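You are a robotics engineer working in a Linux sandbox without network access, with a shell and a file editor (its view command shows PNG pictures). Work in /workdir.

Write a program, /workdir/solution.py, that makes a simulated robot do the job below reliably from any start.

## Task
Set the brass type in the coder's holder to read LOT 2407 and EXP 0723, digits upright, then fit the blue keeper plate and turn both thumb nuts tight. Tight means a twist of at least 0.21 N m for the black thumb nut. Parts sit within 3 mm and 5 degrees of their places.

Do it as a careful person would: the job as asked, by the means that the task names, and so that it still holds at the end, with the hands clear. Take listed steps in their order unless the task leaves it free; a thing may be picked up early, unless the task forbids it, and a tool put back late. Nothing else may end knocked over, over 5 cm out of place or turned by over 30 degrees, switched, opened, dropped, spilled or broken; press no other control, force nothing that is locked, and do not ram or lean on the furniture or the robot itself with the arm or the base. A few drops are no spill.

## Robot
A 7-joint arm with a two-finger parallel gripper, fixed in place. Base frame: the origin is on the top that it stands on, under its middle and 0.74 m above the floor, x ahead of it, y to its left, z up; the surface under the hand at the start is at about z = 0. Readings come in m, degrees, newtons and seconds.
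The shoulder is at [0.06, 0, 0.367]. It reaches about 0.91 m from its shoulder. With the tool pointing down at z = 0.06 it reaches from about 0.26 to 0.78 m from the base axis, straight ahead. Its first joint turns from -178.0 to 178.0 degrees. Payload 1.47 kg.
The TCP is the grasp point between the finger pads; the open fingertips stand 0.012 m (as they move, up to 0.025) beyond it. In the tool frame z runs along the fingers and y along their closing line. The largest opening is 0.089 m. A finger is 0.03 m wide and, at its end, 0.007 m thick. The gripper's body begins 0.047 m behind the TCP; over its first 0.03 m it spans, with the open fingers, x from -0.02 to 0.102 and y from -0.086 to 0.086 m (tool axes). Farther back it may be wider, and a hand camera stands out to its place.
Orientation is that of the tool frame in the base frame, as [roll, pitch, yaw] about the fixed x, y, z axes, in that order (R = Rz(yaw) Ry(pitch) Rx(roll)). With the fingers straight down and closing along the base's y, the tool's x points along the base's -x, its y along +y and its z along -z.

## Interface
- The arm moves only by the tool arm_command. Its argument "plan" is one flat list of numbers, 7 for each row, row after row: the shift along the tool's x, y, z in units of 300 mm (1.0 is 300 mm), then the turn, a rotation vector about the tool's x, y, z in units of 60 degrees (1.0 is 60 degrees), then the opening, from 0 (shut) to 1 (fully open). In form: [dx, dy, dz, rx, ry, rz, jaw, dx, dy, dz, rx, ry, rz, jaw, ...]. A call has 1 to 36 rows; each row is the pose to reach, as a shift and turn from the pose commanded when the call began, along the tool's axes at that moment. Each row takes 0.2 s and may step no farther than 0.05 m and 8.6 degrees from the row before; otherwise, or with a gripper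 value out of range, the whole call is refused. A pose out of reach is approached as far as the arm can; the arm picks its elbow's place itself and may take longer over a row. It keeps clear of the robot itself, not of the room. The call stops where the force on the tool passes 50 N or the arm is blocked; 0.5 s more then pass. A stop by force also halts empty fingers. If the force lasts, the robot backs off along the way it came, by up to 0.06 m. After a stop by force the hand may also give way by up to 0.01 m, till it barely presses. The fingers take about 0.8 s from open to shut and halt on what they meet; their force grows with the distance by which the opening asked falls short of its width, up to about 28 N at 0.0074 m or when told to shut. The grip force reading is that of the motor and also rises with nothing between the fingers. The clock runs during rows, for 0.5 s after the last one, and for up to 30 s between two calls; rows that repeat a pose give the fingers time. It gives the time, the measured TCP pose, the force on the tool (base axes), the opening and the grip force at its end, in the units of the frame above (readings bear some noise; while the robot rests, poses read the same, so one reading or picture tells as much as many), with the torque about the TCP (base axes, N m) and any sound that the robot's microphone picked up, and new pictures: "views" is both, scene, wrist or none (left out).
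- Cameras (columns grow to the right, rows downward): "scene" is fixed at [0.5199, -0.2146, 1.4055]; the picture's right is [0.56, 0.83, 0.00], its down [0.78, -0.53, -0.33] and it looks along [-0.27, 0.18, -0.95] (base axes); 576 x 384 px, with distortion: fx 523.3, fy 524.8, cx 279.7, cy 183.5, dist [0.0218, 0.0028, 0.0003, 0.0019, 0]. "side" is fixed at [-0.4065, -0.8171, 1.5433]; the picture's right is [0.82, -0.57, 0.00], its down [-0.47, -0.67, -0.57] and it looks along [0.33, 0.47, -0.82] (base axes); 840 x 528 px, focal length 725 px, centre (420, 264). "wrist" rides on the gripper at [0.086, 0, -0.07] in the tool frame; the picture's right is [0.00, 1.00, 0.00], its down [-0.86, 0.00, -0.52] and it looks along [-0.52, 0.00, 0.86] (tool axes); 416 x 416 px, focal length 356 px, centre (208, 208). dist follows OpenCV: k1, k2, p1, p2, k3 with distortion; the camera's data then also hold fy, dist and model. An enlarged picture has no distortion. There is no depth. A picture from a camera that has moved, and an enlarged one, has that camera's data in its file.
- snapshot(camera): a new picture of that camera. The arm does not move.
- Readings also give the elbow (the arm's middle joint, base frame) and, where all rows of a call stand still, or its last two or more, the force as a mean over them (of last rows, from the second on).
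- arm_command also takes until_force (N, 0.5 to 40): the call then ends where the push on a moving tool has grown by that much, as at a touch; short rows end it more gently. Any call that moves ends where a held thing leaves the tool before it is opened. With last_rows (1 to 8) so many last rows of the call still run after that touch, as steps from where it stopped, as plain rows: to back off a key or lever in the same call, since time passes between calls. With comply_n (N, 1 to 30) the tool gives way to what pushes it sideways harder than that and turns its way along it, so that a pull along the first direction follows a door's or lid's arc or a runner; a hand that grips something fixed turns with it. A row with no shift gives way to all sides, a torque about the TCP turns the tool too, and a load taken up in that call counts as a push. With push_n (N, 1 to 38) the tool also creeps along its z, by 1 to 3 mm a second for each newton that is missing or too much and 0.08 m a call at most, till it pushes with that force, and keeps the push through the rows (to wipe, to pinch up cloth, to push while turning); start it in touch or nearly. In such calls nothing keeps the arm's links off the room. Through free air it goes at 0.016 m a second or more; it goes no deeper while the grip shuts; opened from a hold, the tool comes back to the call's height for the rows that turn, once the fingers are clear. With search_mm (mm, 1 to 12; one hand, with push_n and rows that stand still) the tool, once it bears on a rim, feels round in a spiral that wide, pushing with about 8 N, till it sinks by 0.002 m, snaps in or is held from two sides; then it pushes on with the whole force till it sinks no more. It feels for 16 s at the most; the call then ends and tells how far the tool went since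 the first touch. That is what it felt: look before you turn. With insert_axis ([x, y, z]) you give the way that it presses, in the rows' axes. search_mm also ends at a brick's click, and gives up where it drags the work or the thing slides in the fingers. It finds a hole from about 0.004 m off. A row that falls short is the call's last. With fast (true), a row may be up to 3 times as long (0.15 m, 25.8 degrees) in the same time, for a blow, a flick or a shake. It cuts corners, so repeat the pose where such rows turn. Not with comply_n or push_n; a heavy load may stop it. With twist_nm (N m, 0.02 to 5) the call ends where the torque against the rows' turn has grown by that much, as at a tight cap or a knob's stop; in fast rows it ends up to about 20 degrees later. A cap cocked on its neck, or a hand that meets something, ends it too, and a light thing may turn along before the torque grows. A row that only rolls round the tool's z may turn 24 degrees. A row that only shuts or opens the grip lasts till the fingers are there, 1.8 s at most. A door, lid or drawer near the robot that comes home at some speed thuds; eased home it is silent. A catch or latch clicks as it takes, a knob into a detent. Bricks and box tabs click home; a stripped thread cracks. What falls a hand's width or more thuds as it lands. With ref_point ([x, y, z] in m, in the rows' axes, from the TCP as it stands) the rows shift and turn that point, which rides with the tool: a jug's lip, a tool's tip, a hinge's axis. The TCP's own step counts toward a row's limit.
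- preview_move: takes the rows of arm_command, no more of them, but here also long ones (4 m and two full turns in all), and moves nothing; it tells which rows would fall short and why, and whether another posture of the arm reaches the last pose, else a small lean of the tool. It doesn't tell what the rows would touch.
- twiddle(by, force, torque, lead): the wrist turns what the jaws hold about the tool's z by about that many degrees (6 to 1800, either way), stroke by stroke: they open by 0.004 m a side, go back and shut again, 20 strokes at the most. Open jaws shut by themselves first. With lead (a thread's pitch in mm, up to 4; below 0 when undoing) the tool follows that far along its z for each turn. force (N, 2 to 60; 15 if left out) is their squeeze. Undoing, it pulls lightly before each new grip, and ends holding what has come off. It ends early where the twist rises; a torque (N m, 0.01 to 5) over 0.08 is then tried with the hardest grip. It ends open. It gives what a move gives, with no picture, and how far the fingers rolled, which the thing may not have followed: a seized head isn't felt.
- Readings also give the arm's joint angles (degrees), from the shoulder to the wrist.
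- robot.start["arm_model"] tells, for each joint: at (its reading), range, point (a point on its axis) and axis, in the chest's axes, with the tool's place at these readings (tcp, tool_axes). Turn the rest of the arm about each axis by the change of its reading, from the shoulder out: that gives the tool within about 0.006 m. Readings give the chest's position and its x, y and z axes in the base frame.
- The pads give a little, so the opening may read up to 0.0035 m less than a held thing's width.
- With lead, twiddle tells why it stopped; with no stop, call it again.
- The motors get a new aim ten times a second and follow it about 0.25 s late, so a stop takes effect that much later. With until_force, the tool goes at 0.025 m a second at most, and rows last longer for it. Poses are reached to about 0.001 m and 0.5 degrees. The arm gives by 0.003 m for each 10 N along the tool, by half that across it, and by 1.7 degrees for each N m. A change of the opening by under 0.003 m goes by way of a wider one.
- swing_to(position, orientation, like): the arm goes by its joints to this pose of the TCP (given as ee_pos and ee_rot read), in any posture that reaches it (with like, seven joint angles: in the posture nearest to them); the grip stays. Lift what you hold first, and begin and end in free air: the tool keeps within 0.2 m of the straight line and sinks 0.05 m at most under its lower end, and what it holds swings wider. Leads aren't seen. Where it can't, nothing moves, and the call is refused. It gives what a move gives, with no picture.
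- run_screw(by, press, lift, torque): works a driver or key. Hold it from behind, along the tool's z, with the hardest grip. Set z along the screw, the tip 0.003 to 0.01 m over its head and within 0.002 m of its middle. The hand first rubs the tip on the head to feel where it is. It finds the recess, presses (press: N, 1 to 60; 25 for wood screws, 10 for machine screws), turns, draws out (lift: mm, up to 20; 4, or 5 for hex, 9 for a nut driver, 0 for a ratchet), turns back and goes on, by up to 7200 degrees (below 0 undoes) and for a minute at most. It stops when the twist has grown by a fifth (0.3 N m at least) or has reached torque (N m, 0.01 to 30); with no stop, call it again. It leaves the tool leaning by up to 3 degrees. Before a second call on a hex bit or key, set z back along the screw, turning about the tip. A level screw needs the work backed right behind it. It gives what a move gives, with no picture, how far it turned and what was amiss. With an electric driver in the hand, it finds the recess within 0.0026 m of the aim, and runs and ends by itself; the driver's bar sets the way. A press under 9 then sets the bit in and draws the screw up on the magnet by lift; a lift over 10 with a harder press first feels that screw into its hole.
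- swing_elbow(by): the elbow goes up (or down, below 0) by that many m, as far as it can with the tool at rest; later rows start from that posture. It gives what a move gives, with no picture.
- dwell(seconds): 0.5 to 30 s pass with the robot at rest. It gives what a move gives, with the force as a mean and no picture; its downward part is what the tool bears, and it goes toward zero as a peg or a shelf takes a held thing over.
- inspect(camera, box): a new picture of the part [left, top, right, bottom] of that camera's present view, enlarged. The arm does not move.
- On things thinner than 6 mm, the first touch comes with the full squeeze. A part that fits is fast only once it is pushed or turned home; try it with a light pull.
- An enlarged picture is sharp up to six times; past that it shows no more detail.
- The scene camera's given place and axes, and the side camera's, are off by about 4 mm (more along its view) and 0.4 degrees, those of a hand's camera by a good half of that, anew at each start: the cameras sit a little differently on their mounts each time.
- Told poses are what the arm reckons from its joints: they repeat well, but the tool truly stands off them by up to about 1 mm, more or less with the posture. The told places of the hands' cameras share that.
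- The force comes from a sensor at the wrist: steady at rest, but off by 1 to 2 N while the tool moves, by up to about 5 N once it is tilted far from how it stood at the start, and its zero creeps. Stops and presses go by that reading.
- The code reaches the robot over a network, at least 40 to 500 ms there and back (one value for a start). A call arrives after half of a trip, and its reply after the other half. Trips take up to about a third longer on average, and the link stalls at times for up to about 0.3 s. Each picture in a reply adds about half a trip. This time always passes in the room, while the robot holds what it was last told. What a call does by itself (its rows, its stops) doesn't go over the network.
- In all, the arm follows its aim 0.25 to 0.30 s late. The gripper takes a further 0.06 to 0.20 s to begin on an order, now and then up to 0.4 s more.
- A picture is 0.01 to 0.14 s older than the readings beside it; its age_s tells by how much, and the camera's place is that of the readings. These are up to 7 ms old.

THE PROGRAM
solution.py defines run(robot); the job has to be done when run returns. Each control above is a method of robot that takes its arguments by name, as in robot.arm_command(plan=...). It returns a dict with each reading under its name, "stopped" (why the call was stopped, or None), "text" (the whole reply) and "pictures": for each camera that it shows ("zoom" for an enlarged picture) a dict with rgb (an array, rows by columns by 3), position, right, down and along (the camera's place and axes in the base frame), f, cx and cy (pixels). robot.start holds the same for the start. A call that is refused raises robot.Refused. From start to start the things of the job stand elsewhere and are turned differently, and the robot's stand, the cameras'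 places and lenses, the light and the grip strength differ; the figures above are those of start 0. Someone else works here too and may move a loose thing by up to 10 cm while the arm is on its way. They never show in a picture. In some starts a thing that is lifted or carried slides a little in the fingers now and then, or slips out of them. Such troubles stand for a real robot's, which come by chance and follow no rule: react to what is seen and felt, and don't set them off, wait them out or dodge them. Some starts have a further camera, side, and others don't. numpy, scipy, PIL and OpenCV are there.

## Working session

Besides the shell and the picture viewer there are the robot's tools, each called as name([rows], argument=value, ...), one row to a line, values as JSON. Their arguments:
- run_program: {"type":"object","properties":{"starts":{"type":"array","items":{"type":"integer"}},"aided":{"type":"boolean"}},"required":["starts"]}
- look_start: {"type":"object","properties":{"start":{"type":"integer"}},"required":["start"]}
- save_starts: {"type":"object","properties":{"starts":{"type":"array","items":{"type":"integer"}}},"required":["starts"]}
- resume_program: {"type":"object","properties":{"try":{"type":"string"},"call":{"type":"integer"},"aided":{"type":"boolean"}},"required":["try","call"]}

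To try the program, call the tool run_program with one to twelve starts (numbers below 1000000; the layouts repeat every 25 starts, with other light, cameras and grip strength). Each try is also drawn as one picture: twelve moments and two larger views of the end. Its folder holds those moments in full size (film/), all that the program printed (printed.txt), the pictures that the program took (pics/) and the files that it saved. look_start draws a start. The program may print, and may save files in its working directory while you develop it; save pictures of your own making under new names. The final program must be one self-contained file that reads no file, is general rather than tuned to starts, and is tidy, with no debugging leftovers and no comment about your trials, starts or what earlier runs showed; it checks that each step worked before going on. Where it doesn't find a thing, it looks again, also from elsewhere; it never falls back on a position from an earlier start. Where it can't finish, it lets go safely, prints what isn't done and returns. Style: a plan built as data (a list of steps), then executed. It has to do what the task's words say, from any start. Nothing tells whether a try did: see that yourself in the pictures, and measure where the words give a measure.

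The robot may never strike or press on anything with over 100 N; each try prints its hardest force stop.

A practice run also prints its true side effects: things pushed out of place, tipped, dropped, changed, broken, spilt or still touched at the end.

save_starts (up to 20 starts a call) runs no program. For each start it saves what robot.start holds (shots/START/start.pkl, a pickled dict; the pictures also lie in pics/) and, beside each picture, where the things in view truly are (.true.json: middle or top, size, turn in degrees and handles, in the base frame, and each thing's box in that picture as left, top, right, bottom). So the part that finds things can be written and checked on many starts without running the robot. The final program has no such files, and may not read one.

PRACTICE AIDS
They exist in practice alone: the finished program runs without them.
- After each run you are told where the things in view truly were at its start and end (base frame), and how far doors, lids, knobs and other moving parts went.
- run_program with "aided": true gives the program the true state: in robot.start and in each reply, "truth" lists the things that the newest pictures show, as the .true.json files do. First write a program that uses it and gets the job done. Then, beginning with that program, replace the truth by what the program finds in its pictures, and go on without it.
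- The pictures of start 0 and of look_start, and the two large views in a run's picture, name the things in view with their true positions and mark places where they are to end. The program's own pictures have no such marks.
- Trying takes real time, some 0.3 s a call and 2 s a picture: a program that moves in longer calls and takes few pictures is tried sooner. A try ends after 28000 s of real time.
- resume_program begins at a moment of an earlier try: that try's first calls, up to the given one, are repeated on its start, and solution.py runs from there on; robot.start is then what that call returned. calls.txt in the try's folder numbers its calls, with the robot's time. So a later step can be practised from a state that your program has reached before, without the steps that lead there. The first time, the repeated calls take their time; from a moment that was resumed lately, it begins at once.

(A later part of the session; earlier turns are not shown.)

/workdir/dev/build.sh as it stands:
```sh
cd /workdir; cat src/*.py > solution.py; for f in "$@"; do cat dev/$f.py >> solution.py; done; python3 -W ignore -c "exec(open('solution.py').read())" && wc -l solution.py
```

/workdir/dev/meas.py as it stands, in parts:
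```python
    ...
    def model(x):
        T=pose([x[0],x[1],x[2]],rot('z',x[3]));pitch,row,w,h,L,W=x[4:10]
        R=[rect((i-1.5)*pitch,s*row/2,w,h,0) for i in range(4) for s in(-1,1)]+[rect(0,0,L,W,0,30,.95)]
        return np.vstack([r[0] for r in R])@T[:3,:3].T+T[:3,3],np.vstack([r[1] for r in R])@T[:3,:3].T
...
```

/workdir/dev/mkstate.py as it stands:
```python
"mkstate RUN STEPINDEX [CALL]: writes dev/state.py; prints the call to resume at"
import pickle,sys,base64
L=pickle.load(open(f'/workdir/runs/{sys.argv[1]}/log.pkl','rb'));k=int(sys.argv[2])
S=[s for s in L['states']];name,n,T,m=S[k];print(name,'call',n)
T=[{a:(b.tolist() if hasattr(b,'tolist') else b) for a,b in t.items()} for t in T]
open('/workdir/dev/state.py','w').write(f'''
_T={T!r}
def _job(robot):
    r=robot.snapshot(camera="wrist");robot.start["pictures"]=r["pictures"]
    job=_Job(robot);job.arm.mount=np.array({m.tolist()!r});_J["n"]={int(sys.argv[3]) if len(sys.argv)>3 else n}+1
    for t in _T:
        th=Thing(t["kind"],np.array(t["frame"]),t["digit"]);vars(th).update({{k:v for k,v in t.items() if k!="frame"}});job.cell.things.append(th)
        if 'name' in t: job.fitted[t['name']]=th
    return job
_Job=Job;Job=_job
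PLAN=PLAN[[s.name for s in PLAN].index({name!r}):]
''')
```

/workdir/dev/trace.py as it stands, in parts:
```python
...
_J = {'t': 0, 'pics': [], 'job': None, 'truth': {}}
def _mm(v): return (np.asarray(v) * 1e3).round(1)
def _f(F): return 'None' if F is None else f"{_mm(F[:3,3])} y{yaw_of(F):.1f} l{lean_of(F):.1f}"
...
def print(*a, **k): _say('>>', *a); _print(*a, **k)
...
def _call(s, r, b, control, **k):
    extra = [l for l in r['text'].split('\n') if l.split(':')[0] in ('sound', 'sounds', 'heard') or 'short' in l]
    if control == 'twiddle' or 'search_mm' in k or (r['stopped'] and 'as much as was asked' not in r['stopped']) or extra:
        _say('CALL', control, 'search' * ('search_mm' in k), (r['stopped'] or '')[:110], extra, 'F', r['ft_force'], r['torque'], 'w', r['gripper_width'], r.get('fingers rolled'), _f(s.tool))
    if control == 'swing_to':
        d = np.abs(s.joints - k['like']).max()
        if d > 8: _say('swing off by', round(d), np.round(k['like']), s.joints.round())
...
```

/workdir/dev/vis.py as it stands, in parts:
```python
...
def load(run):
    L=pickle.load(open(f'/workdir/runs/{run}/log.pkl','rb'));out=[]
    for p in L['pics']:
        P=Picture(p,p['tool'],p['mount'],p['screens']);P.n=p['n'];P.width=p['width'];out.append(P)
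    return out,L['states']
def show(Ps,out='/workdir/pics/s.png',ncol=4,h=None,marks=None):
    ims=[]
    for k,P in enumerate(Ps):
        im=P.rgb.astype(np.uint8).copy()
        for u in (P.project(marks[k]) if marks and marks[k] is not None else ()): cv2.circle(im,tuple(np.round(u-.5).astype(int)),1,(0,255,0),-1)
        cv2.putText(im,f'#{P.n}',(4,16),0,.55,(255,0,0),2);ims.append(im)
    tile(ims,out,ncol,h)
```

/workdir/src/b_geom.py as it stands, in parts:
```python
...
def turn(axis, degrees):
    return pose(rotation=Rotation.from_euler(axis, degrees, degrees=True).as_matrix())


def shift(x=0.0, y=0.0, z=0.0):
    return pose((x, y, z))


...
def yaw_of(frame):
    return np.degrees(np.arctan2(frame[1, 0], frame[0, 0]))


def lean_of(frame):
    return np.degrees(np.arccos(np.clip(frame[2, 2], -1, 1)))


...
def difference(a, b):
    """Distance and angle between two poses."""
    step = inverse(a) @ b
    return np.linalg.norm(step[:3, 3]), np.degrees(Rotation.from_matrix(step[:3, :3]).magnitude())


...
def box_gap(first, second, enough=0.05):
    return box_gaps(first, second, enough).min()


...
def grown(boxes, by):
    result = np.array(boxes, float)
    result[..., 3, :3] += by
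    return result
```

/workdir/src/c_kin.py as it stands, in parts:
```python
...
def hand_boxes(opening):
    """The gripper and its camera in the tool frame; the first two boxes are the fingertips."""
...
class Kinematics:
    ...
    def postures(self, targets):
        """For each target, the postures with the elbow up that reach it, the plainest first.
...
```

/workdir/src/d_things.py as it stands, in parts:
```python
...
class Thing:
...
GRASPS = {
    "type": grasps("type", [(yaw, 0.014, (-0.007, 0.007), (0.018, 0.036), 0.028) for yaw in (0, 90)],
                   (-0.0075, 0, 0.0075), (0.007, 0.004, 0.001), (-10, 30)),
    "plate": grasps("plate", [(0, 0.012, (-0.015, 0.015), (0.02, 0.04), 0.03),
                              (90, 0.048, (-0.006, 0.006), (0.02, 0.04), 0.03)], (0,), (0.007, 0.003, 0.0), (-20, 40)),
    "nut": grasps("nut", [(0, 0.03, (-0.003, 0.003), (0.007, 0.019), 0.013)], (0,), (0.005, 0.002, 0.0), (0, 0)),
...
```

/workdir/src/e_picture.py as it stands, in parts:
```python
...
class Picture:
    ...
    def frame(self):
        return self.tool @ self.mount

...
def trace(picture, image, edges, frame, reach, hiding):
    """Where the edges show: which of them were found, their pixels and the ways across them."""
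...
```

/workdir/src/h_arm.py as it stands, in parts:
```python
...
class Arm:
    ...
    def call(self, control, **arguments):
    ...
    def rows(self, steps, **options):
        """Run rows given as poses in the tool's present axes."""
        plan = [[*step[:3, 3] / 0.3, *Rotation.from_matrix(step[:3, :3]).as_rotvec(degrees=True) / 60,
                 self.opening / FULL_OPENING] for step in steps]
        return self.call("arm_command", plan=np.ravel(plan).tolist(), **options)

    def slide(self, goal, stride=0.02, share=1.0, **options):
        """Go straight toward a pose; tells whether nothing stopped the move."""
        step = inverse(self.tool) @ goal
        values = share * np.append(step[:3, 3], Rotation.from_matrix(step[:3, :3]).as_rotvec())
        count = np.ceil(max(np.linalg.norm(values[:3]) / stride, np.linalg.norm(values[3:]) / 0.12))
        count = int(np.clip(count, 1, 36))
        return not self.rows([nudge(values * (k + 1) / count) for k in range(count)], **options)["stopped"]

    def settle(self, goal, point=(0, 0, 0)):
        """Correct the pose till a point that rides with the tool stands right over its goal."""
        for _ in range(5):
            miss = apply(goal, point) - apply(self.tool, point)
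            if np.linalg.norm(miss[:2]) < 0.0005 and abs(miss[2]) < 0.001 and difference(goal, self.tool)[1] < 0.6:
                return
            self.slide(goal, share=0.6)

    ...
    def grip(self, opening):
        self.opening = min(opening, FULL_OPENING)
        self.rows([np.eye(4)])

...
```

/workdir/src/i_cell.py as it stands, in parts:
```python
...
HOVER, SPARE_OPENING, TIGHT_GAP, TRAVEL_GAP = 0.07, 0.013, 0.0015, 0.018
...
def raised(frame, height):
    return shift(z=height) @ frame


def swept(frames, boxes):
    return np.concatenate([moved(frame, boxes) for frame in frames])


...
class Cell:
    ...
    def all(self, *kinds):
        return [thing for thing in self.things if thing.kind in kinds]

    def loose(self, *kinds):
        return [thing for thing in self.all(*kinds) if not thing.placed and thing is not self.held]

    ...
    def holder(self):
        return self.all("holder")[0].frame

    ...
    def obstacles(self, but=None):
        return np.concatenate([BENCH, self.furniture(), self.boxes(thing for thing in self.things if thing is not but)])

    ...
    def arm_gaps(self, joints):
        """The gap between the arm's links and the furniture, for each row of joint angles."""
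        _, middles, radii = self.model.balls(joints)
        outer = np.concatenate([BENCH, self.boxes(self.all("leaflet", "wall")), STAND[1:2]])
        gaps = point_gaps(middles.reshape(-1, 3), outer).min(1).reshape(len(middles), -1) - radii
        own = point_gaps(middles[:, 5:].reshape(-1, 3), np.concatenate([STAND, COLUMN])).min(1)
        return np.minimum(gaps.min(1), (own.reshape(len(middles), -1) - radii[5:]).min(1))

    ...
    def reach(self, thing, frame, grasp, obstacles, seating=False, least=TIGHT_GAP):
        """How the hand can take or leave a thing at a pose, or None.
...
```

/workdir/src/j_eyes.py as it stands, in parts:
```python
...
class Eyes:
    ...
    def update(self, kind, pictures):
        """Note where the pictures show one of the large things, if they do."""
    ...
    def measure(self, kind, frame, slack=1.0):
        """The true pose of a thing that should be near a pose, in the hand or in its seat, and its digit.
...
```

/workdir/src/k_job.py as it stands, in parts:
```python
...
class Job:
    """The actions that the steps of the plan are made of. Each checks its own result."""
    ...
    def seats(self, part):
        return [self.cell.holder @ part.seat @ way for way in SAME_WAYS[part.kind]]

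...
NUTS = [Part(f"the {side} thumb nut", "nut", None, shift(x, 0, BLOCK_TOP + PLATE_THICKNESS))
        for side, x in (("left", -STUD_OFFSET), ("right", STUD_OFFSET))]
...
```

```bash
cd /workdir && p(){ echo "--- $1"; sed -n "/$2/,\$p" runs/018_start$1/trace.txt | cut -c1-${4:-230} | head -$3; }; p 2 "== set the 7 in place 2" 16; p 3 "things" 8 330; p 4 "== tighten the left" 4; p 8 "things" 14 330; p 16 "== set the 0 in place 1 of EXP" 26; for n in 6 7 9; do p $n "== read the" 8 120; done
```

```text
--- 2
316s #180 == set the 7 in place 2 of EXP
321s #184 confirm type 7 7 [-0.5 -0.1  0. ] r[0.  0.  0.3]
331s #189 >> Setback (set the 7 in place 2 of EXP): the type is not in the fingers
332s #190 RAISED the held thing slipped out of the fingers swing_to [ 0. 41. -1. 95.  1. 44. 59.] [662.4  -6.3 114.6] y-60.3 l179.9 [ -0.  15.   0. 111.   0.  33.  -0.] [670.6  -0.6 297. ]
332s #190 review [659.   -0.2  18. ] [('t', '8', 0)]
335s #194 review [659.   -0.2  18. ] [('t', '8', 0), ('t', None, 96)]
342s #198 confirm type None None [-0.  -9.5 21.2] r[-96.    1.7   1.5]
342s #198 took type None None w 0.0267 q5 -4
347s #203 review [659.   -0.2  18. ] [('t', '8', 0), ('t', '7', 8), ('c', None, 0)]
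353s #207 review [696.4  43.9   9. ] [('t', None, 96)]
353s #207 >> Setback (set the 7 in place 2 of EXP): the type is out of the hand's reach
360s #211 confirm type None None [-0.2 -9.4 21.9] r[-96.   -1.7  -1.5]
360s #211 took type None None w 0.0267 q5 -5
366s #216 review [659.   -0.2  18. ] [('t', '8', 0), ('t', '7', 8), ('c', None, 0)]
371s #221 review [697.5  43.1   9.4] [('t', None, 96)]
371s #221 >> Setback (set the 7 in place 2 of EXP): the type is out of the hand's reach
--- 3
97s #65 things h [ 275 -150]; w [ 818 -148]; l [ 590 -133]; t [316 153]; p [ 486 -451]; t7 [156 -45]; t2 [170  23]; t6 [267  81]; t8 [265 127]; t5 [319  84]; t0 [ 419 -167]; t7 [425 -19]; t1 [368 133]; t3 [356 206]; t2 [419 178]; t0 [109 236]; t4 [309 301]; n [ 116 -297]; n [ 180 -446] pics 38
97s #65 == bring out hemmed-in type
103s #68 RAISED swing_to was refused: it found no way there; nothing moved swing_to [-69.  20.  28. 134.  79.  -9. -59.] [ 373.1 -397.8  153.5] y-71.0 l150.5 [ -65.   11.   73.  162.  166.  -25. -141.] [179.7  20.1 114.3]
105s #70 RAISED swing_to was refused: it found no way there; nothing moved swing_to [-68.  16.  52. 148. 120. -17. -97.] [ 338.  -161.7  111.3] y-44.8 l166.9 [ -65.   11.   73.  162.  166.  -25. -141.] [179.7  20.1 114.3]
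107s #72 RAISED swing_to was refused: it found no way there; nothing moved swing_to [ -68.   13.   65.  156.  141.  -21. -116.] [268.1 -60.4 106.2] y-31.2 l177.9 [ -65.   11.   73.  162.  166.  -25. -141.] [179.7  20.1 114.3]
109s #74 RAISED swing_to was refused: it found no way there; nothing moved swing_to [ -69.   13.   73.  159.  151.  -23. -124.] [224.9 -17.7 108.6] y-24.4 l176.4 [ -65.   11.   73.  162.  166.  -25. -141.] [179.7  20.1 114.3]
110s #76 RAISED swing_to was refused: it found no way there; nothing moved swing_to [ -68.   13.   75.  161.  156.  -24. -130.] [201.7   1.  110.9] y-20.5 l173.1 [ -65.   11.   73.  162.  166.  -25. -141.] [179.7  20.1 114.3]
110s #76 >> Setback (bring out hemmed-in type): swing_to was refused: it found no way there; nothing moved
--- 4
472s #309 == tighten the left thumb nut
504s #315 review [ 381.2 -158.1    8. ] [('n', None, 0)]
504s #315 >> Setback (tighten the left thumb nut): the nut is out of the hand's reach
537s #321 review [ 380.7 -159.7    8. ] [('n', None, 0)]
--- 8
67s #57 things h [ 275 -150]; w [ 816 -150]; l [ 571 -201]; t [284 135]; p [ 298 -500]; t0 [198 -62]; t3 [307   0]; t2 [ 381 -173]; t7 [406 -76]; n [ 368 -285]; t6 [229  65]; t5 [281  65]; c [333 107]; t8 [229 112]; t4 [217 185]; t0 [216 279]; t2 [407 193]; c [486 178]; n [ 165 -472] pics 35
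67s #57 == bring out hemmed-in type
78s #64 confirm type 0 0 [1.9 1.6 0. ] r[ 0.   0.  -0.4]
86s #67 CALL arm_command   ['out of reach, approached as far as the arm can: row 4 (row 4: joint 3 at its end (1 is at the shoulder); short by 0.005 m and 0.0 degrees)'] F [-0.3, 0.0, 0.0] [0.01, -0.04, 0.0] w 0.0265 None [196.2 -60.   51.9] y-160.6 l179.9
86s #67 >> Setback (bring out hemmed-in type): the hand did not get down to the type
88s #68 CALL arm_command   ['out of reach, approached as far as the arm can: row 5 (row 5: joint 5 at its end (1 is at the shoulder); short by 0.011 m and 0.0 degrees)'] F [-0.1, -0.1, 0.1] [0.01, 0.0, 0.0] w 0.0265 None [195.7 -60.6 104.2] y-160.5 l180.0
93s #75 confirm type 0 0 [-0.1  0.1  0. ] r[0.  0.  0.4]
101s #79 CALL arm_command   ['out of reach, approached as far as the arm can: row 3 (row 3: joint 1, 3 at its end (1 is at the shoulder); short by 0.004 m and 0.0 degrees)'] F [-0.4, -0.1, 1.0] [0.01, -0.04, 0.01] w 0.0265 None [196.5 -59.9  57. ] y-160.0 l179.8
101s #79 >> Setback (bring out hemmed-in type): the hand did not get down to the type
135s #84 confirm type 0 0 [0.2 0.2 0. ] r[ 0.   0.  -0.3]
139s #87 CALL arm_command   ['out of reach, approached as far as the arm can: row 3 (row 3: joint 1, 3 at its end (1 is at the shoulder); short by 0.005 m and 0.0 degrees)'] F [-0.2, 0.5, -0.2] [-0.06, -0.02, 0.01] w 0.0265 None [196.5 -60.1  58.1] y-160.1 l179.9
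139s #87 >> Setback (bring out hemmed-in type): the hand did not get down to the type
173s #92 confirm type 0 0 [-0.  -0.3  0. ] r[0.  0.  0.4]
178s #96 CALL arm_command   ['out of reach, approached as far as the arm can: row 3 (row 3: joint 1, 3 at its end (1 is at the shoulder); short by 0.004 m and 0.0 degrees)'] F [-0.8, 0.1, -0.2] [-0.01, -0.11, 0.01] w 0.0265 None [196.9 -59.6  57.3] y-160.1 l179.8
--- 16
226s #162 == set the 0 in place 1 of EXP
236s #169 confirm type None None [ 0.2  3.6 33.8] r[  0.  177.  -18.6]
236s #169 took type None None w 0.0273 q5 -152
241s #171 swing off by 9 [  70.    9.  -59.  150. -122.  -10. -143.] [  68.    9.  -55.  148. -129.  -10. -134.]
247s #176 confirm type None None [ 1.6  3.5 33.4] r[  -0.  -177.    18.6]
247s #176 took type None None w 0.0273 q5 25
257s #183 confirm type None None [ 0.2  3.5 33.5] r[  0.  177.  -18.6]
257s #183 took type None None w 0.0273 q5 -153
267s #190 confirm type None None [ 0.9  3.5 33. ] r[  -0.  -177.    18.6]
267s #190 took type None None w 0.0273 q5 25
276s #194 swing off by 8 [  90.   15.  -51.  149. -125.   -8. -139.] [  88.   15.  -49.  148. -131.   -9. -130.]
277s #197 confirm type None None [ 0.4 -0.  -0.1] r[ 0. -0. -0.]
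284s #202 took type None (-90, 'aside') w 0.0139 q5 -150
284s #203 RAISED swing_to was refused: it found no way there; nothing moved swing_to [ 103.   16.  -65.  155. -150.  -19. -135.] [216.9 137.2  99.6] y-33.9 l174.3 [  82.   11.  -38.  155.  -67.    2. -138.] [296.5 271.9 102.3]
295s #213 confirm type None None [0.1 0.  0.1] r[-0. -0.  0.]
303s #217 confirm type None None [-0.8  2.8 27.1] r[  -0.  -177.    18.6]
303s #217 took type None None w 0.0276 q5 26
309s #223 confirm type None None [-1.5  2.8 27. ] r[ -0.  179.  -18.8]
309s #223 took type None None w 0.0276 q5 -30
316s #228 confirm type None None [-1.8  2.8 26.3] r[  0.  175.  -18.4]
316s #228 took type None None w 0.0276 q5 24
316s #228 >> Setback (set the 0 in place 1 of EXP): the type could not be taken
324s #234 confirm type None None [ 0.4  2.7 26.1] r[  -0.  -175.    18.4]
324s #234 took type None None w 0.0276 q5 -29
331s #239 confirm type None None [-1.1  3.  28.4] r[  -0.  -179.    18.8]
331s #239 took type None None w 0.0276 q5 25
--- 6
331s #238 == read the text over
333s #240   measure type 2 [-1.  -0.2 -1.8] r[0.  0.1 0.2] pic 81
333s #241   measure type 4 [-0.6  0.1 -1.8] r[-0.1 -0.7 -0.1] pic 82
333s #242   measure type 0 [-0.2 -0.2 -1.6] r[-0.1 -0.7  0.4] pic 83
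333s #243   measure type 7 [-0.  -0.3 -1.1] r[-0.  -0.7  0.3] pic 84
333s #244   measure type 0 [1.1 0.4 5.1] r[ 0.   0.3 -0.3] pic 85
333s #244 >> Setback (read the text over): the 0 in place 1 of EXP is not home
336s #246 swing off by 16 [ 56.  -1.  -0. 156.   0.  25. 146.] [ 72.  -1. -16. 156.   0.  25. 146.]
--- 7
397s #276 == read the text over
399s #278   measure type 2 [-0.3 -0.1 -0.2] r[ 0.  -0.8 -0. ] pic 83
399s #279   measure type 4 [-0.8  0.3 -0.2] r[-0.  -0.2  0.2] pic 84
399s #280   measure type 0 [-0.6 -0.2  0.1] r[ 0.  -0.4 -0. ] pic 85
399s #281   measure type 7 [-0.7  0.3  0.1] r[ 0.  -0.5  0. ] pic 86
399s #282   measure type None FAILED pic 87
399s #282 >> Setback (read the text over): the 0 in place 1 of EXP does not show in its seat
403s #287 review [442.9  89.2  18. ] [('n', None, 0)]
--- 9
322s #262 == read the text over
324s #264   measure type 2 [-0.  -0.8 -1.7] r[-0.1 -0.7  0.4] pic 82
324s #265   measure type 4 [-0.3 -1.3 -2.5] r[-0.1 -0.6  0.5] pic 83
324s #266   measure type 0 [ 0.4 -1.2 -2.3] r[-0.1 -1.4  0.1] pic 84
324s #267   measure type 7 [ 0.1 -1.3 -2.3] r[-0.1 -1.1  0.3] pic 85
324s #268   measure type None FAILED pic 86
324s #268 >> Setback (read the text over): the 0 in place 1 of EXP does not show in its seat
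326s #273 review [444.8  89.1  18. ] []
```

```bash
cd /workdir && for n in 0 2 4 5 6 7 9 10 11 16; do echo "$n: presses $(grep -c pressed runs/018_start$n/trace.txt) searches $(grep -c search runs/018_start$n/trace.txt) gone $(grep -c GONE runs/018_start$n/trace.txt) slipped $(grep -c 'slipped' runs/018_start$n/trace.txt) refused $(grep -c 'RAISED swing_to was' runs/018_start$n/trace.txt)"; done; grep -h search runs/018_start*/trace.txt | cut -c1-200 | head -12
```

```text
0: presses 11 searches 4 gone 0 slipped 0 refused 5
2: presses 5 searches 0 gone 0 slipped 1 refused 0
4: presses 9 searches 2 gone 0 slipped 0 refused 7
5: presses 11 searches 2 gone 0 slipped 0 refused 7
6: presses 8 searches 2 gone 1 slipped 0 refused 0
7: presses 8 searches 0 gone 0 slipped 0 refused 0
9: presses 8 searches 0 gone 0 slipped 0 refused 0
10: presses 11 searches 2 gone 0 slipped 0 refused 0
11: presses 11 searches 1 gone 0 slipped 0 refused 8
16: presses 4 searches 3 gone 0 slipped 0 refused 5
155s #98 CALL arm_command search  [] F [3.0, 5.9, 5.0] [0.2, -0.07, -0.04] w 0.014 None [298.1 -48.5  59.8] y-90.2 l179.5
235s #147 CALL arm_command search  [] F [1.3, 7.0, 8.0] [0.2, -0.03, 0.06] w 0.014 None [298.8 -85.5  59.8] y-90.4 l179.1
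278s #178 CALL arm_command search  [] F [-0.3, 0.1, -0.6] [-0.02, -0.05, -0.01] w 0.014 None [250.2 -14.1  58. ] y-90.3 l177.9
349s #229 CALL arm_command search stopped in row 2: it sank and bears again, or is held from two sides; the commanded pose is now the measured o [] F [-0.5, 0.2, 0.7] [0.01, -0.02, -0.01] w 0.014 None
258s #155 CALL arm_command search stopped in row 2: it sank and bears again, or is held from two sides; the commanded pose is now the measured o [] F [-0.9, -0.4, 0.5] [-0.05, 0.02, 0.02] w 0.0141 Non
467s #269 CALL arm_command search  [] F [-1.0, 2.5, 2.3] [-0.05, -0.01, -0.02] w 0.0141 None [379.5 -23.6  60.1] y-44.3 l179.3
162s #103 CALL arm_command search  [] F [-0.7, -0.2, 10.2] [-0.08, -0.02, -0.01] w 0.0139 None [298.9 -23.6  59.5] y-89.2 l179.8
113s #81 CALL arm_command search  [] F [-3.0, -1.4, 8.2] [0.08, 0.21, -0.1] w 0.0139 None [ 516.9 -163.7   59.5] y-44.2 l179.5
184s #137 CALL arm_command search stopped in row 2: it sank and bears again, or is held from two sides; the commanded pose is now the measured o [] F [-0.2, 0.5, 0.9] [-0.02, 0.04, 0.0] w 0.0139 None 
223s #158 CALL arm_command search stopped in row 2: it sank and bears again, or is held from two sides; the commanded pose is now the measured o [] F [0.1, 0.0, 0.5] [0.04, 0.0, 0.0] w 0.0139 None [ 5
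136s #81 CALL arm_command search  [] F [-2.2, 2.6, 6.7] [0.06, 0.04, 0.06] w 0.014 None [299.1 -31.7  59.3] y-90.2 l179.2
300s #183 CALL arm_command search stopped in row 2: it sank and bears again, or is held from two sides; the commanded pose is now the measured o ["out of reach, approached as far as the arm can: row 2
```

```bash
cd /workdir && cat > /tmp/a.py <<'E'
exec(open('/workdir/dev/vis.py').read())
L=[]
P,S=load('018_start6');L+=[P[85]]
P,S=load('018_start7');L+=[P[87],P[89]]
P,S=load('018_start9');L+=[P[86]]
P,S=load('018_start2');L+=[p for p in P if p.n in (194,198,203,207)]
P,S=load('018_start16');L+=[p for p in P if p.n in (168,175,216,222)]
show(L,ncol=4,h=330)
E
python3 -W ignore /tmp/a.py
```

```text
(no output)
```

View /workdir/pics/s.png

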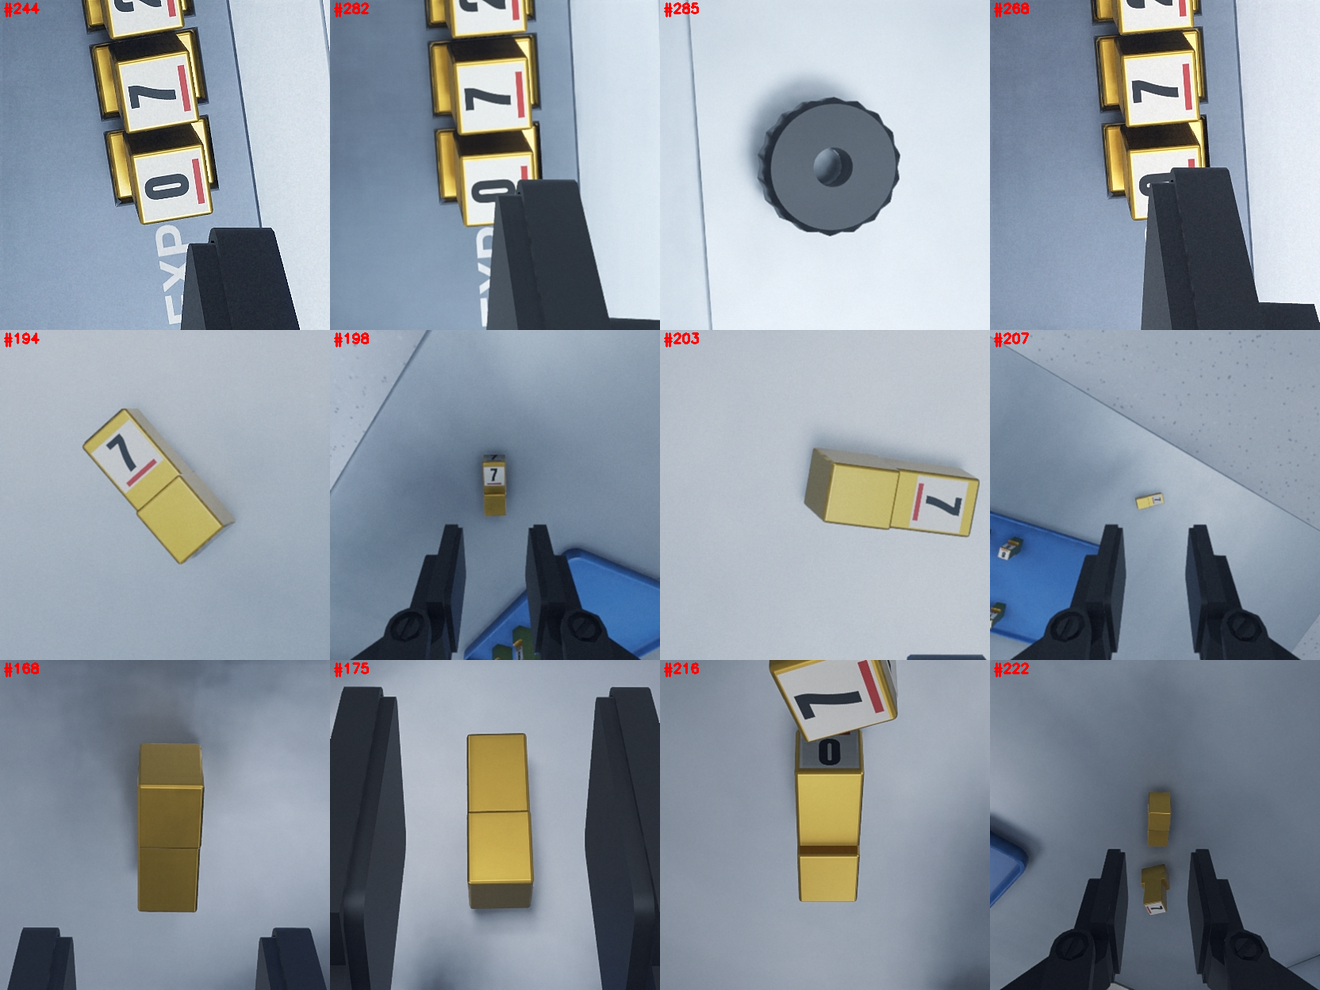

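```bash
cd /workdir && python3 - <<'E'
s=open('/workdir/dev/trace.py').read()
s=s.replace("r.get('fingers rolled'), _f(s.tool))","r.get('fingers rolled'), _f(s.tool), s.joints.round().astype(int))").replace("(r['stopped'] or '')[:110], extra,","(r['stopped'] or '')[:60], [e[-95:] for e in extra],")
open('/workdir/dev/trace.py','w').write(s)
E
python3 dev/mkstate.py 018_start10 12 330; cat > dev/x.py <<'E'

def _xrun(robot):
    job=Job(robot);a,c=job.arm,job.cell
    q=lambda:a.joints.round().astype(int)
    seat=min(job.seats(NUTS[0]),key=lambda s:difference(s@GRASPS['nut'][0].tool,a.tool@turn('z',-120))[1])
    g=[g for g in GRASPS['nut'] if g.final][0]
    F,_=job.eyes.measure('nut',raised(seat,.007));h=F[2,3]-.036
    print('start',q(),_f(a.tool),h)
    T=raised(seat,h)@g.tool;a.slide(T);a.settle(T);print('set',q(),_f(a.tool))
    for k in range(5):
        a.rows([turn('z',24)]);print(' open roll',q(),_mm(a.tool[:3,3]-T[:3,3]))
    a.rows([turn('z',-24*k) for k in range(1,6)]);print(' back',q(),_mm(a.tool[:3,3]-T[:3,3]))
    for k in range(5):
        a.grip(.026);f0=_J['last']['ft_force']
        r=a.rows([shift(z=.00008*k)@turn('z',24*k) for k in range(1,6)]);print('own',q(),_mm(a.tool[:3,3]-T[:3,3]),f0,r['ft_force'],(r['stopped'] or '')[:50],a.width)
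        a.grip(.04);T=raised(T,-.0004);a.slide(T);a.settle(T)
    for k in range(8):
        r=a.call('twiddle',by=120,lead=1.25,torque=.36);print('tw',q(),_mm(a.tool[:3,3]-T[:3,3]),r['ft_force'],(r['stopped'] or '')[:50],a.width,r['fingers rolled'])
        a.grip(.043);T=raised(T,-.0004*r['fingers rolled']/120);a.slide(T);a.settle(T)
_run=_xrun
E
sh dev/build.sh trace state x
cat > dev/cellof.py <<'E'
exec(open('/workdir/dev/vis.py').read())
class R:
    def __init__(s,n): s.start=pickle.load(open(f'/workdir/shots/{n%25}/start.pkl','rb'))
def job_of(run,step=-1):
    L=pickle.load(open(f'/workdir/runs/{run}/log.pkl','rb'));name,n,T,m=L['states'][step]
    job=Job(R(int(run.split('start')[1])));job.arm.mount=m
    for t in T:
        th=Thing(t['kind'],t['frame'],t['digit']);vars(th).update(t);job.cell.things.append(th)
        if 'name' in t: job.fitted[t['name']]=th
    return job
E
cat > /tmp/a.py <<'E'
exec(open('/workdir/dev/cellof.py').read())
for run,st in (('018_start4',-1),('018_start0',12),('018_start11',12)):
    job=job_of(run,st);c=job.cell;print(run,c.holder[:3,3],c.all('leaflet')[0].frame[:3,3],c.model.low,c.model.high)
    nut=c.loose('nut')[0];g=[g for g in GRASPS['nut'] if g.final][0];ob=c.obstacles(but=nut)
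    for s in job.seats(NUTS[0]):
        tool=s@g.tool;hand=hand_boxes(g.width+SPARE_OPENING);hand=np.concatenate([hand[:4],grown(hand[4:],.002)])
        gap=box_gap(swept([tool@turn('z',r) for r in range(0,131,10)],hand),ob,.05)
        P=c.model.postures([tool])[0]
        if run=='018_start4' or c.reach(nut,s,g,ob,seating=True): print('  ',round(yaw_of(tool)),round(gap*1e3),[(p.round().astype(int).tolist(),round(c.arm_gaps(p)[0]*1e3)) for p in P][:3],bool(c.reach(nut,s,g,ob,seating=True)))
E
python3 -W ignore /tmp/a.py
```

```text
tighten the left thumb nut call 305
1762 solution.py
018_start4 [ 0.2749 -0.0507  0.0003] [0.4521 0.084  0.    ] [-175. -116. -175.   -3. -175.  -95. -175.] [175. 118. 175. 181. 175. 178. 175.]
   -90 -20 [([-29, 4, 20, 175, -45, 2, 126], 31), ([40, 4, -20, 175, 46, 2, 65], -6), ([26, 18, -32, 153, -140, -15, -134], 92)] False
   -70 -20 [([-29, 4, 20, 175, -45, 2, 106], 31), ([40, 4, -20, 175, 46, 2, 45], -6), ([26, 18, -32, 153, -140, -15, -154], 92)] False
   -50 -20 [([-29, 4, 20, 175, -45, 2, 86], 31), ([40, 4, -20, 175, 46, 2, 25], -6), ([-14, 18, 32, 153, 140, -15, -75], 92)] False
   -30 -20 [([-29, 4, 20, 175, -45, 2, 66], 31), ([40, 4, -20, 175, 46, 2, 5], -6), ([26, 18, -32, 153, -140, -15, 166], 92)] False
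   -10 -20 [([-29, 4, 20, 175, -45, 2, 46], 31), ([40, 4, -20, 175, 46, 2, -15], -6), ([26, 18, -32, 153, -140, -15, 146], 92)] False
   10 -20 [([-29, 4, 20, 175, -45, 2, 26], 31), ([40, 4, -20, 175, 46, 2, -35], -6), ([26, 18, -32, 153, -140, -15, 126], 92)] False
   30 -20 [([-29, 4, 20, 175, -45, 2, 6], 31), ([40, 4, -20, 175, 46, 2, -55], -6), ([26, 18, -32, 153, -140, -15, 106], 92)] False
   50 -20 [([-29, 4, 20, 175, -45, 2, -14], 31), ([40, 4, -20, 175, 46, 2, -75], -6), ([26, 18, -32, 153, -140, -15, 86], 92)] False
   70 -20 [([-29, 4, 20, 175, -45, 2, -34], 31), ([40, 4, -20, 175, 46, 2, -95], -6), ([26, 18, -32, 153, -140, -15, 66], 92)] False
   90 -20 [([-29, 4, 20, 175, -45, 2, -54], 31), ([40, 4, -20, 175, 46, 2, -115], -6), ([26, 18, -32, 153, -140, -15, 46], 92)] False
   110 -20 [([-29, 4, 20, 175, -45, 2, -74], 31), ([40, 4, -20, 175, 46, 2, -135], -6), ([26, 18, -32, 153, -140, -15, 26], 92)] False
   130 -20 [([-29, 4, 20, 175, -45, 2, -94], 31), ([40, 4, -20, 175, 46, 2, -155], -6), ([26, 18, -32, 153, -140, -15, 6], 92)] False
   150 -20 [([-29, 4, 20, 175, -45, 2, -114], 31), ([26, 18, -32, 153, -140, -15, -14], 92), ([-14, 18, 32, 153, 140, -15, 85], 92)] False
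   170 -20 [([-29, 4, 20, 175, -45, 2, -134], 31), ([40, 4, -20, 175, 46, 2, 165], -6), ([26, 18, -32, 153, -140, -15, -34], 92)] False
   -170 -20 [([-29, 4, 20, 175, -45, 2, -154], 31), ([40, 4, -20, 175, 46, 2, 145], -6), ([26, 18, -32, 153, -140, -15, -54], 92)] False
   -150 -20 [([40, 4, -20, 175, 46, 2, 125], -6), ([26, 18, -32, 153, -140, -15, -74], 92), ([-14, 18, 32, 153, 140, -15, 25], 92)] False
   -130 -20 [([-29, 4, 20, 175, -45, 2, 166], 31), ([40, 4, -20, 175, 46, 2, 105], -6), ([26, 18, -32, 153, -140, -15, -94], 92)] False
   -110 -20 [([-29, 4, 20, 175, -45, 2, 146], 31), ([40, 4, -20, 175, 46, 2, 85], -6), ([26, 18, -32, 153, -140, -15, -114], 92)] False
018_start0 [ 0.2756 -0.0503  0.0004] [ 0.4539 -0.0333  0.    ] [-175. -116. -175.   -3. -175.  -95. -175.] [175. 118. 175. 181. 175. 178. 175.]
   -90 8 [([-28, 4, 20, 175, -44, 2, 125], 31), ([40, 4, -20, 175, 44, 2, 67], -4), ([26, 18, -32, 153, -140, -15, -134], 93)] True
   -70 8 [([-28, 4, 20, 175, -44, 2, 105], 31), ([40, 4, -20, 175, 44, 2, 47], -4), ([26, 18, -32, 153, -140, -15, -154], 93)] True
   -50 8 [([-28, 4, 20, 175, -44, 2, 85], 31), ([40, 4, -20, 175, 44, 2, 27], -4), ([-14, 18, 32, 153, 140, -15, -75], 93)] True
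   -30 9 [([-28, 4, 20, 175, -44, 2, 65], 31), ([40, 4, -20, 175, 44, 2, 7], -4), ([26, 18, -32, 153, -140, -15, 166], 93)] True
   -10 8 [([-28, 4, 20, 175, -44, 2, 45], 31), ([40, 4, -20, 175, 44, 2, -13], -4), ([26, 18, -32, 153, -140, -15, 146], 93)] True
   10 8 [([-28, 4, 20, 175, -44, 2, 25], 31), ([40, 4, -20, 175, 44, 2, -33], -4), ([26, 18, -32, 153, -140, -15, 126], 93)] True
   30 8 [([-28, 4, 20, 175, -44, 2, 5], 31), ([40, 4, -20, 175, 44, 2, -53], -4), ([26, 18, -32, 153, -140, -15, 106], 93)] True
   70 8 [([-28, 4, 20, 175, -44, 2, -35], 31), ([40, 4, -20, 175, 44, 2, -93], -4), ([26, 18, -32, 153, -140, -15, 66], 93)] True
   90 8 [([-28, 4, 20, 175, -44, 2, -55], 31), ([40, 4, -20, 175, 44, 2, -113], -4), ([26, 18, -32, 153, -140, -15, 46], 93)] True
   110 8 [([-28, 4, 20, 175, -44, 2, -75], 31), ([40, 4, -20, 175, 44, 2, -133], -4), ([26, 18, -32, 153, -140, -15, 26], 93)] True
   130 8 [([-28, 4, 20, 175, -44, 2, -95], 31), ([40, 4, -20, 175, 44, 2, -153], -4), ([26, 18, -32, 153, -140, -15, 6], 93)] True
   150 9 [([-28, 4, 20, 175, -44, 2, -115], 31), ([26, 18, -32, 153, -140, -15, -14], 93), ([-14, 18, 32, 153, 140, -15, 85], 93)] True
   170 8 [([-28, 4, 20, 175, -44, 2, -135], 31), ([40, 4, -20, 175, 44, 2, 167], -4), ([26, 18, -32, 153, -140, -15, -34], 93)] True
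   -170 8 [([-28, 4, 20, 175, -44, 2, -155], 31), ([40, 4, -20, 175, 44, 2, 147], -4), ([26, 18, -32, 153, -140, -15, -54], 93)] True
   -150 8 [([40, 4, -20, 175, 44, 2, 127], -4), ([26, 18, -32, 153, -140, -15, -74], 93), ([-14, 18, 32, 153, 140, -15, 25], 93)] True
   -130 8 [([-28, 4, 20, 175, -44, 2, 165], 31), ([40, 4, -20, 175, 44, 2, 107], -4), ([26, 18, -32, 153, -140, -15, -94], 93)] True
   -110 8 [([-28, 4, 20, 175, -44, 2, 145], 31), ([40, 4, -20, 175, 44, 2, 87], -4), ([26, 18, -32, 153, -140, -15, -114], 93)] True
018_start11 [ 0.2748 -0.0498  0.0012] [0.4589 0.0308 0.    ] [-175. -116. -175.   -3. -175.  -95. -175.] [175. 118. 175. 181. 175. 178. 175.]
   -90 8 [([-27, 3, 20, 176, -38, 2, 122], 28), ([39, 3, -20, 176, 38, 2, 71], -3), ([27, 18, -32, 153, -140, -15, -133], 93)] True
   -70 8 [([-27, 3, 20, 176, -38, 2, 102], 28), ([39, 3, -20, 176, 38, 2, 51], -3), ([27, 18, -32, 153, -140, -15, -153], 93)] True
   -50 8 [([-27, 3, 20, 176, -38, 2, 82], 28), ([39, 3, -20, 176, 38, 2, 31], -3), ([-15, 18, 33, 153, 140, -15, -74], 92)] True
   -30 9 [([-27, 3, 20, 176, -38, 2, 62], 28), ([39, 3, -20, 176, 38, 2, 11], -3), ([27, 18, -32, 153, -140, -15, 167], 93)] True
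   -10 8 [([-27, 3, 20, 176, -38, 2, 42], 28), ([39, 3, -20, 176, 38, 2, -9], -3), ([27, 18, -32, 153, -140, -15, 147], 93)] True
   10 8 [([-27, 3, 20, 176, -38, 2, 22], 28), ([39, 3, -20, 176, 38, 2, -29], -3), ([27, 18, -32, 153, -140, -15, 127], 93)] True
   30 8 [([-27, 3, 20, 176, -38, 2, 2], 28), ([39, 3, -20, 176, 38, 2, -49], -3), ([27, 18, -32, 153, -140, -15, 107], 93)] True
   50 8 [([-27, 3, 20, 176, -38, 2, -18], 28), ([39, 3, -20, 176, 38, 2, -69], -3), ([27, 18, -32, 153, -140, -15, 87], 93)] True
   70 8 [([-27, 3, 20, 176, -38, 2, -38], 28), ([39, 3, -20, 176, 38, 2, -89], -3), ([27, 18, -32, 153, -140, -15, 67], 93)] True
   90 8 [([-27, 3, 20, 176, -38, 2, -58], 28), ([39, 3, -20, 176, 38, 2, -109], -3), ([27, 18, -32, 153, -140, -15, 47], 93)] True
   110 8 [([39, 3, -20, 176, 38, 2, -129], -3), ([27, 18, -32, 153, -140, -15, 27], 93), ([-15, 18, 33, 153, 140, -15, 126], 92)] True
   130 8 [([27, 18, -32, 153, -140, -15, 7], 93), ([-15, 18, 33, 153, 140, -15, 106], 92), ([50, 24, -60, 160, -110, -22, -26], 93)] True
   150 9 [([27, 18, -32, 153, -140, -15, -13], 93), ([-15, 18, 33, 153, 140, -15, 86], 92), ([50, 24, -60, 160, -110, -22, -46], 93)] True
   170 8 [([27, 18, -32, 153, -140, -15, -33], 93), ([-15, 18, 33, 153, 140, -15, 66], 92), ([50, 24, -60, 160, -110, -22, -66], 93)] True
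   -170 8 [([27, 18, -32, 153, -140, -15, -53], 93), ([-15, 18, 33, 153, 140, -15, 46], 92), ([50, 24, -60, 160, -110, -22, -86], 93)] True
   -150 8 [([27, 18, -32, 153, -140, -15, -73], 93), ([-15, 18, 33, 153, 140, -15, 26], 92), ([50, 24, -60, 160, -110, -22, -106], 93)] True
   -130 8 [([39, 3, -20, 176, 38, 2, 111], -3), ([27, 18, -32, 153, -140, -15, -93], 93), ([-15, 18, 33, 153, 140, -15, 6], 92)] True
   -110 8 [([-27, 3, 20, 176, -38, 2, 142], 28), ([39, 3, -20, 176, 38, 2, 91], -3), ([27, 18, -32, 153, -140, -15, -113], 93)] True
```

resume_program(try="018_start10", call=330)

```text
start 10: the program ran to its end; ended at 763 s after 62 calls; force stops 0; side effects: none; picture: runs/019_start10/film.png
truly, at the start (base frame, m): brass number zero middle [0.258, 0.275, 0.018], turned 155.0 degrees; brass number zero middle [0.49, 0.042, 0.018], turned 161.0 degrees; brass number two middle [0.378, 0.187, 0.018], turned -75.0 degrees; brass number two middle [0.03, 0.273, 0.018], turned -163.0 degrees; brass number three middle [0.462, 0.109, 0.018], turned -140.0 degrees; brass number four middle [0.245, 0.37, 0.018], turned -55.0 degrees; brass number seven middle [0.326, 0.248, 0.018], turned 157.0 degrees; brass number seven middle [0.304, 0.353, 0.018], turned 158.0 degrees; blue keeper plate middle [0.675, -0.13, 0.02], turned -175.0 degrees; black thumb nut middle [0.324, -0.166, 0.01], turned -148.0 degrees; black thumb nut middle [0.469, -0.312, 0.01], turned -153.0 degrees; leaflet middle [0.553, 0.22, 0.133], turned -43.0 degrees; brass number five middle [0.239, 0.154, 0.022], turned -44.0 degrees; brass number six middle [0.206, 0.114, 0.022], turned -39.0 degrees; brass number one middle [0.237, 0.223, 0.022], turned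 -35.0 degrees; brass number eight middle [0.171, 0.143, 0.022], turned -41.0 degrees
truly, at the end (base frame, m): brass number zero middle [0.335, 0.02, 0.032], turned -45.0 degrees; brass number zero middle [0.395, 0.029, 0.032], turned -45.0 degrees; brass number two middle [0.369, 0.054, 0.032], turned -45.0 degrees; brass number two middle [0.361, -0.006, 0.032], turned -45.0 degrees; brass number three middle [0.373, -0.018, 0.032], turned -45.0 degrees; brass number four middle [0.382, 0.041, 0.032], turned -45.0 degrees; brass number seven middle [0.407, 0.015, 0.032], turned -45.0 degrees; brass number seven middle [0.348, 0.007, 0.032], turned -45.0 degrees; blue keeper plate middle [0.371, 0.017, 0.05], turned 135.0 degrees; black thumb nut middle [0.32, 0.069, 0.048], turned 160.0 degrees; black thumb nut middle [0.469, -0.312, 0.01], turned -153.0 degrees; brass number five middle [0.239, 0.154, 0.022], turned -44.0 degrees; brass number six middle [0.206, 0.114, 0.022], turned -39.0 degrees; brass number eight middle [0.171, 0.143, 0.022], turned -41.0 degrees; brass number one middle [0.237, 0.223, 0.022], turned -35.0 degrees; blue type tray middle [0.186, 0.198, 0.007], turned -40.0 degrees
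start [ 15 -14  -1 169  -1  25  20] [321.3  67.9 140.3] y-5.1 l179.9 0.007559738632832234
set [  24    5   -8  168    5    7 -104] [321.5  67.9  77.2] y114.8 l179.8
 open roll [ 27   5 -10 168   7   7 -82] [-0.  -0.1 -0.4]
 open roll [ 31   5 -14 168  10   8 -59] [0.3 0.  0.6]
 open roll [ 34   5 -16 168  12   8 -37] [-0.1  0.2  0.5]
 open roll [ 38   5 -19 168  15   8 -15] [-0.1 -0.3  0.4]
 open roll [ 42   5 -22 168  17   7   7] [-0.2 -0.2  0.4]
 back [  18    5   -4  168    1    7 -101] [ 0.3  0.1 -0.1]
own [ 45   6 -25 168  18   8   7] [-1.5  0.8 -0.8] [-1.8, 0.3, -0.1] [-3.9, 1.2, 0.9]  0.0297
own [ 46   6 -26 168  18   8   7] [-1.5  0.8 -0.8] [-2.0, -1.0, 1.7] [-4.9, 0.7, 2.5]  0.0297
own [ 40   6 -20 168  17   7   8] [-1.2  0.6 -0.8] [-2.1, -1.0, 1.1] [-4.3, 3.0, 1.5]  0.0291
own [ 35   5 -17 168  12   7  11] [-1.6  0.7 -0.3] [-1.1, 0.4, -0.3] [-4.6, 5.3, -0.2]  0.0288
own [ 30   5 -12 168   9   7  14] [-1.7  0.9 -0. ] [-2.6, -0.6, 1.1] [-3.0, 2.4, -0.3]  0.0288
tw [ 25   5  -8 168   8   7  14] [-1.3  0.8  0.5] [0.1, 0.9, -0.3]  0.0444 120.0
tw [ 24   5  -8 169   6   6  16] [-1.8  0.3 -0.5] [-0.1, 0.8, -0.7]  0.0444 120.0
tw [ 22   5  -6 169   4   6  17] [-1.7  0.4 -0.1] [0.0, 0.9, -0.6]  0.0444 120.0
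tw [ 18   5  -2 169   2   6  18] [-2.1  0.7  1.1] [0.3, 0.8, -0.8]  0.0444 120.0
tw [ 18   6  -2 169   3   6  18] [-2.1  0.9 -0.6] [-0.2, 0.6, -0.6]  0.0444 120.0
tw [ 15   5   0 169   2   6  19] [-2.   0.7  0.8] [-0.5, 0.7, -0.7]  0.0444 120.0
tw [ 16   6  -1 169   0   5  20] [-1.9  0.8  0.3] [-0.3, 0.5, -0.5]  0.0444 120.0
tw [ 14   6   1 168   2   6  18] [-2.   0.8 -0.2] [-0.2, 0.9, -0.6]  0.0444 120.0
end; real 174 cpu 2 pics 1
```

```bash
cd /workdir && sed -n '329,335p' runs/018_start10/calls.txt; grep -m3 -B1 "passed its limit" runs/018_start11/trace.txt | cut -c1-260; python3 dev/mkstate.py 018_start10 12 332; cat > dev/x.py <<'E'

def _xrun(robot):
    job=Job(robot);a,c=job.arm,job.cell
    q=lambda:a.joints.round().astype(int)
    T=a.tool;print('start',q(),_f(a.tool))
    r=a.call('twiddle',by=240,lead=1.25,torque=.36);print('tw',q(),_mm(a.tool[:3,3]-T[:3,3]),r['ft_force'],(r['stopped'] or '')[:50],a.width,r['fingers rolled'])
    a.grip(.038);a.rows([turn('z',-24*k) for k in range(1,6)]);print(' back',q(),_mm(a.tool[:3,3]-T[:3,3]))
    a.grip(.026)
    for k in range(5):
        r=a.rows([turn('z',24)]);print(' roll',q(),_mm(a.tool[:3,3]-T[:3,3]),r['ft_force'],(r['stopped'] or '')[:50])
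    a.grip(.038);a.rows([turn('z',-24*k) for k in range(1,6)]);print(' back',q(),_mm(a.tool[:3,3]-T[:3,3]))
    for k in range(3):
        r=a.call('twiddle',by=480,lead=1.25,torque=.36);print('tw',q(),_mm(a.tool[:3,3]-T[:3,3]),r['ft_force'],(r['stopped'] or '')[:50],a.width,r['fingers rolled'])
        if r['stopped']: print(r['text']);break
        a.grip(.043);T=raised(T,-.0004*r['fingers rolled']/120);a.slide(T);a.settle(T);print(' back',q())
_run=_xrun
E
sh dev/build.sh trace state x
cat > /tmp/a.py <<'E'
exec(open('/workdir/dev/cellof.py').read())
job=job_of('018_start4');c=job.cell
print([(t.kind,t.digit,(t.middle*1e3).round().tolist(),round(lean_of(t.frame))) for t in c.things if not t.placed])
job=job_of('018_start4',1);c=job.cell
print([(t.kind,t.digit,(t.middle*1e3).round().tolist(),round(lean_of(t.frame))) for t in c.things if t.kind in ('nut','clutter')])
E
python3 -W ignore /tmp/a.py
```

```text
329 570.7 s swing_to
330 571.1 s inspect
331 573.1 s arm_command
332 574.2 s arm_command
333 592.6 s twiddle
334 593.0 s inspect
335 599.0 s arm_command
659s #366   measure nut None [ 0.8  0.1 -0.8] r[ 0.2 -0.1  0. ] pic 103
717s #370 CALL twiddle  the force on the tool passed its limit at 50 N (the readings are from after the stop); the commanded pose is n [] F [-2.0, 1.8, 2.8] [-0.1, -0.14, -0.05] w 0.0287 809.0 [ 275.2 -121.8   79. ] y-167.4 l179.6
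717s #371   measure nut None [ 0.5  0.3 -3.9] r[ 0.1 -0.  -0. ] pic 104
729s #373 CALL twiddle  the force on the tool passed its limit at 50 N (the readings are from after the stop); the commanded pose is n [] F [-1.9, -0.6, 2.8] [-0.06, -0.04, 0.0] w 0.0287 138.0 [ 275.5 -122.4   73.6] y157.8 l179.9
729s #374   measure nut None [ 0.3 -0.2 -1. ] r[-0.1 -0.   0. ] pic 105
741s #376 CALL twiddle  the force on the tool passed its limit at 50 N (the readings are from after the stop); the commanded pose is n [] F [-2.1, -0.3, 4.8] [-0.05, 0.08, 0.02] w 0.0287 113.0 [ 276.2 -122.3   74.1] y-178.5 l179.4
tighten the left thumb nut call 305
1758 solution.py
[('holder', None, [275.0, -51.0, 11.0], 0), ('wall', None, [817.0, -48.0, 1000.0], 0), ('leaflet', None, [576.0, 84.0, 113.0], 0), ('tray', None, [285.0, 219.0, 6.0], 0), ('nut', None, [98.0, -286.0, 8.0], 0), ('nut', None, [381.0, -158.0, 8.0], 0), ('type', '5', [283.0, 145.0, 21.0], 0), ('type', '6', [233.0, 144.0, 26.0], 1), ('type', '8', [231.0, 191.0, 21.0], 0), ('type', '1', [334.0, 194.0, 21.0], 0), ('clutter', None, [258.0, 53.0, 47.0], 0)]
[('clutter', None, [372.0, 22.0, 18.0], 0), ('nut', None, [98.0, -286.0, 8.0], 0), ('nut', None, [381.0, -158.0, 8.0], 0), ('clutter', None, [282.0, 38.0, 48.0], 0), ('clutter', None, [312.0, 426.0, 18.0], 0)]
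```

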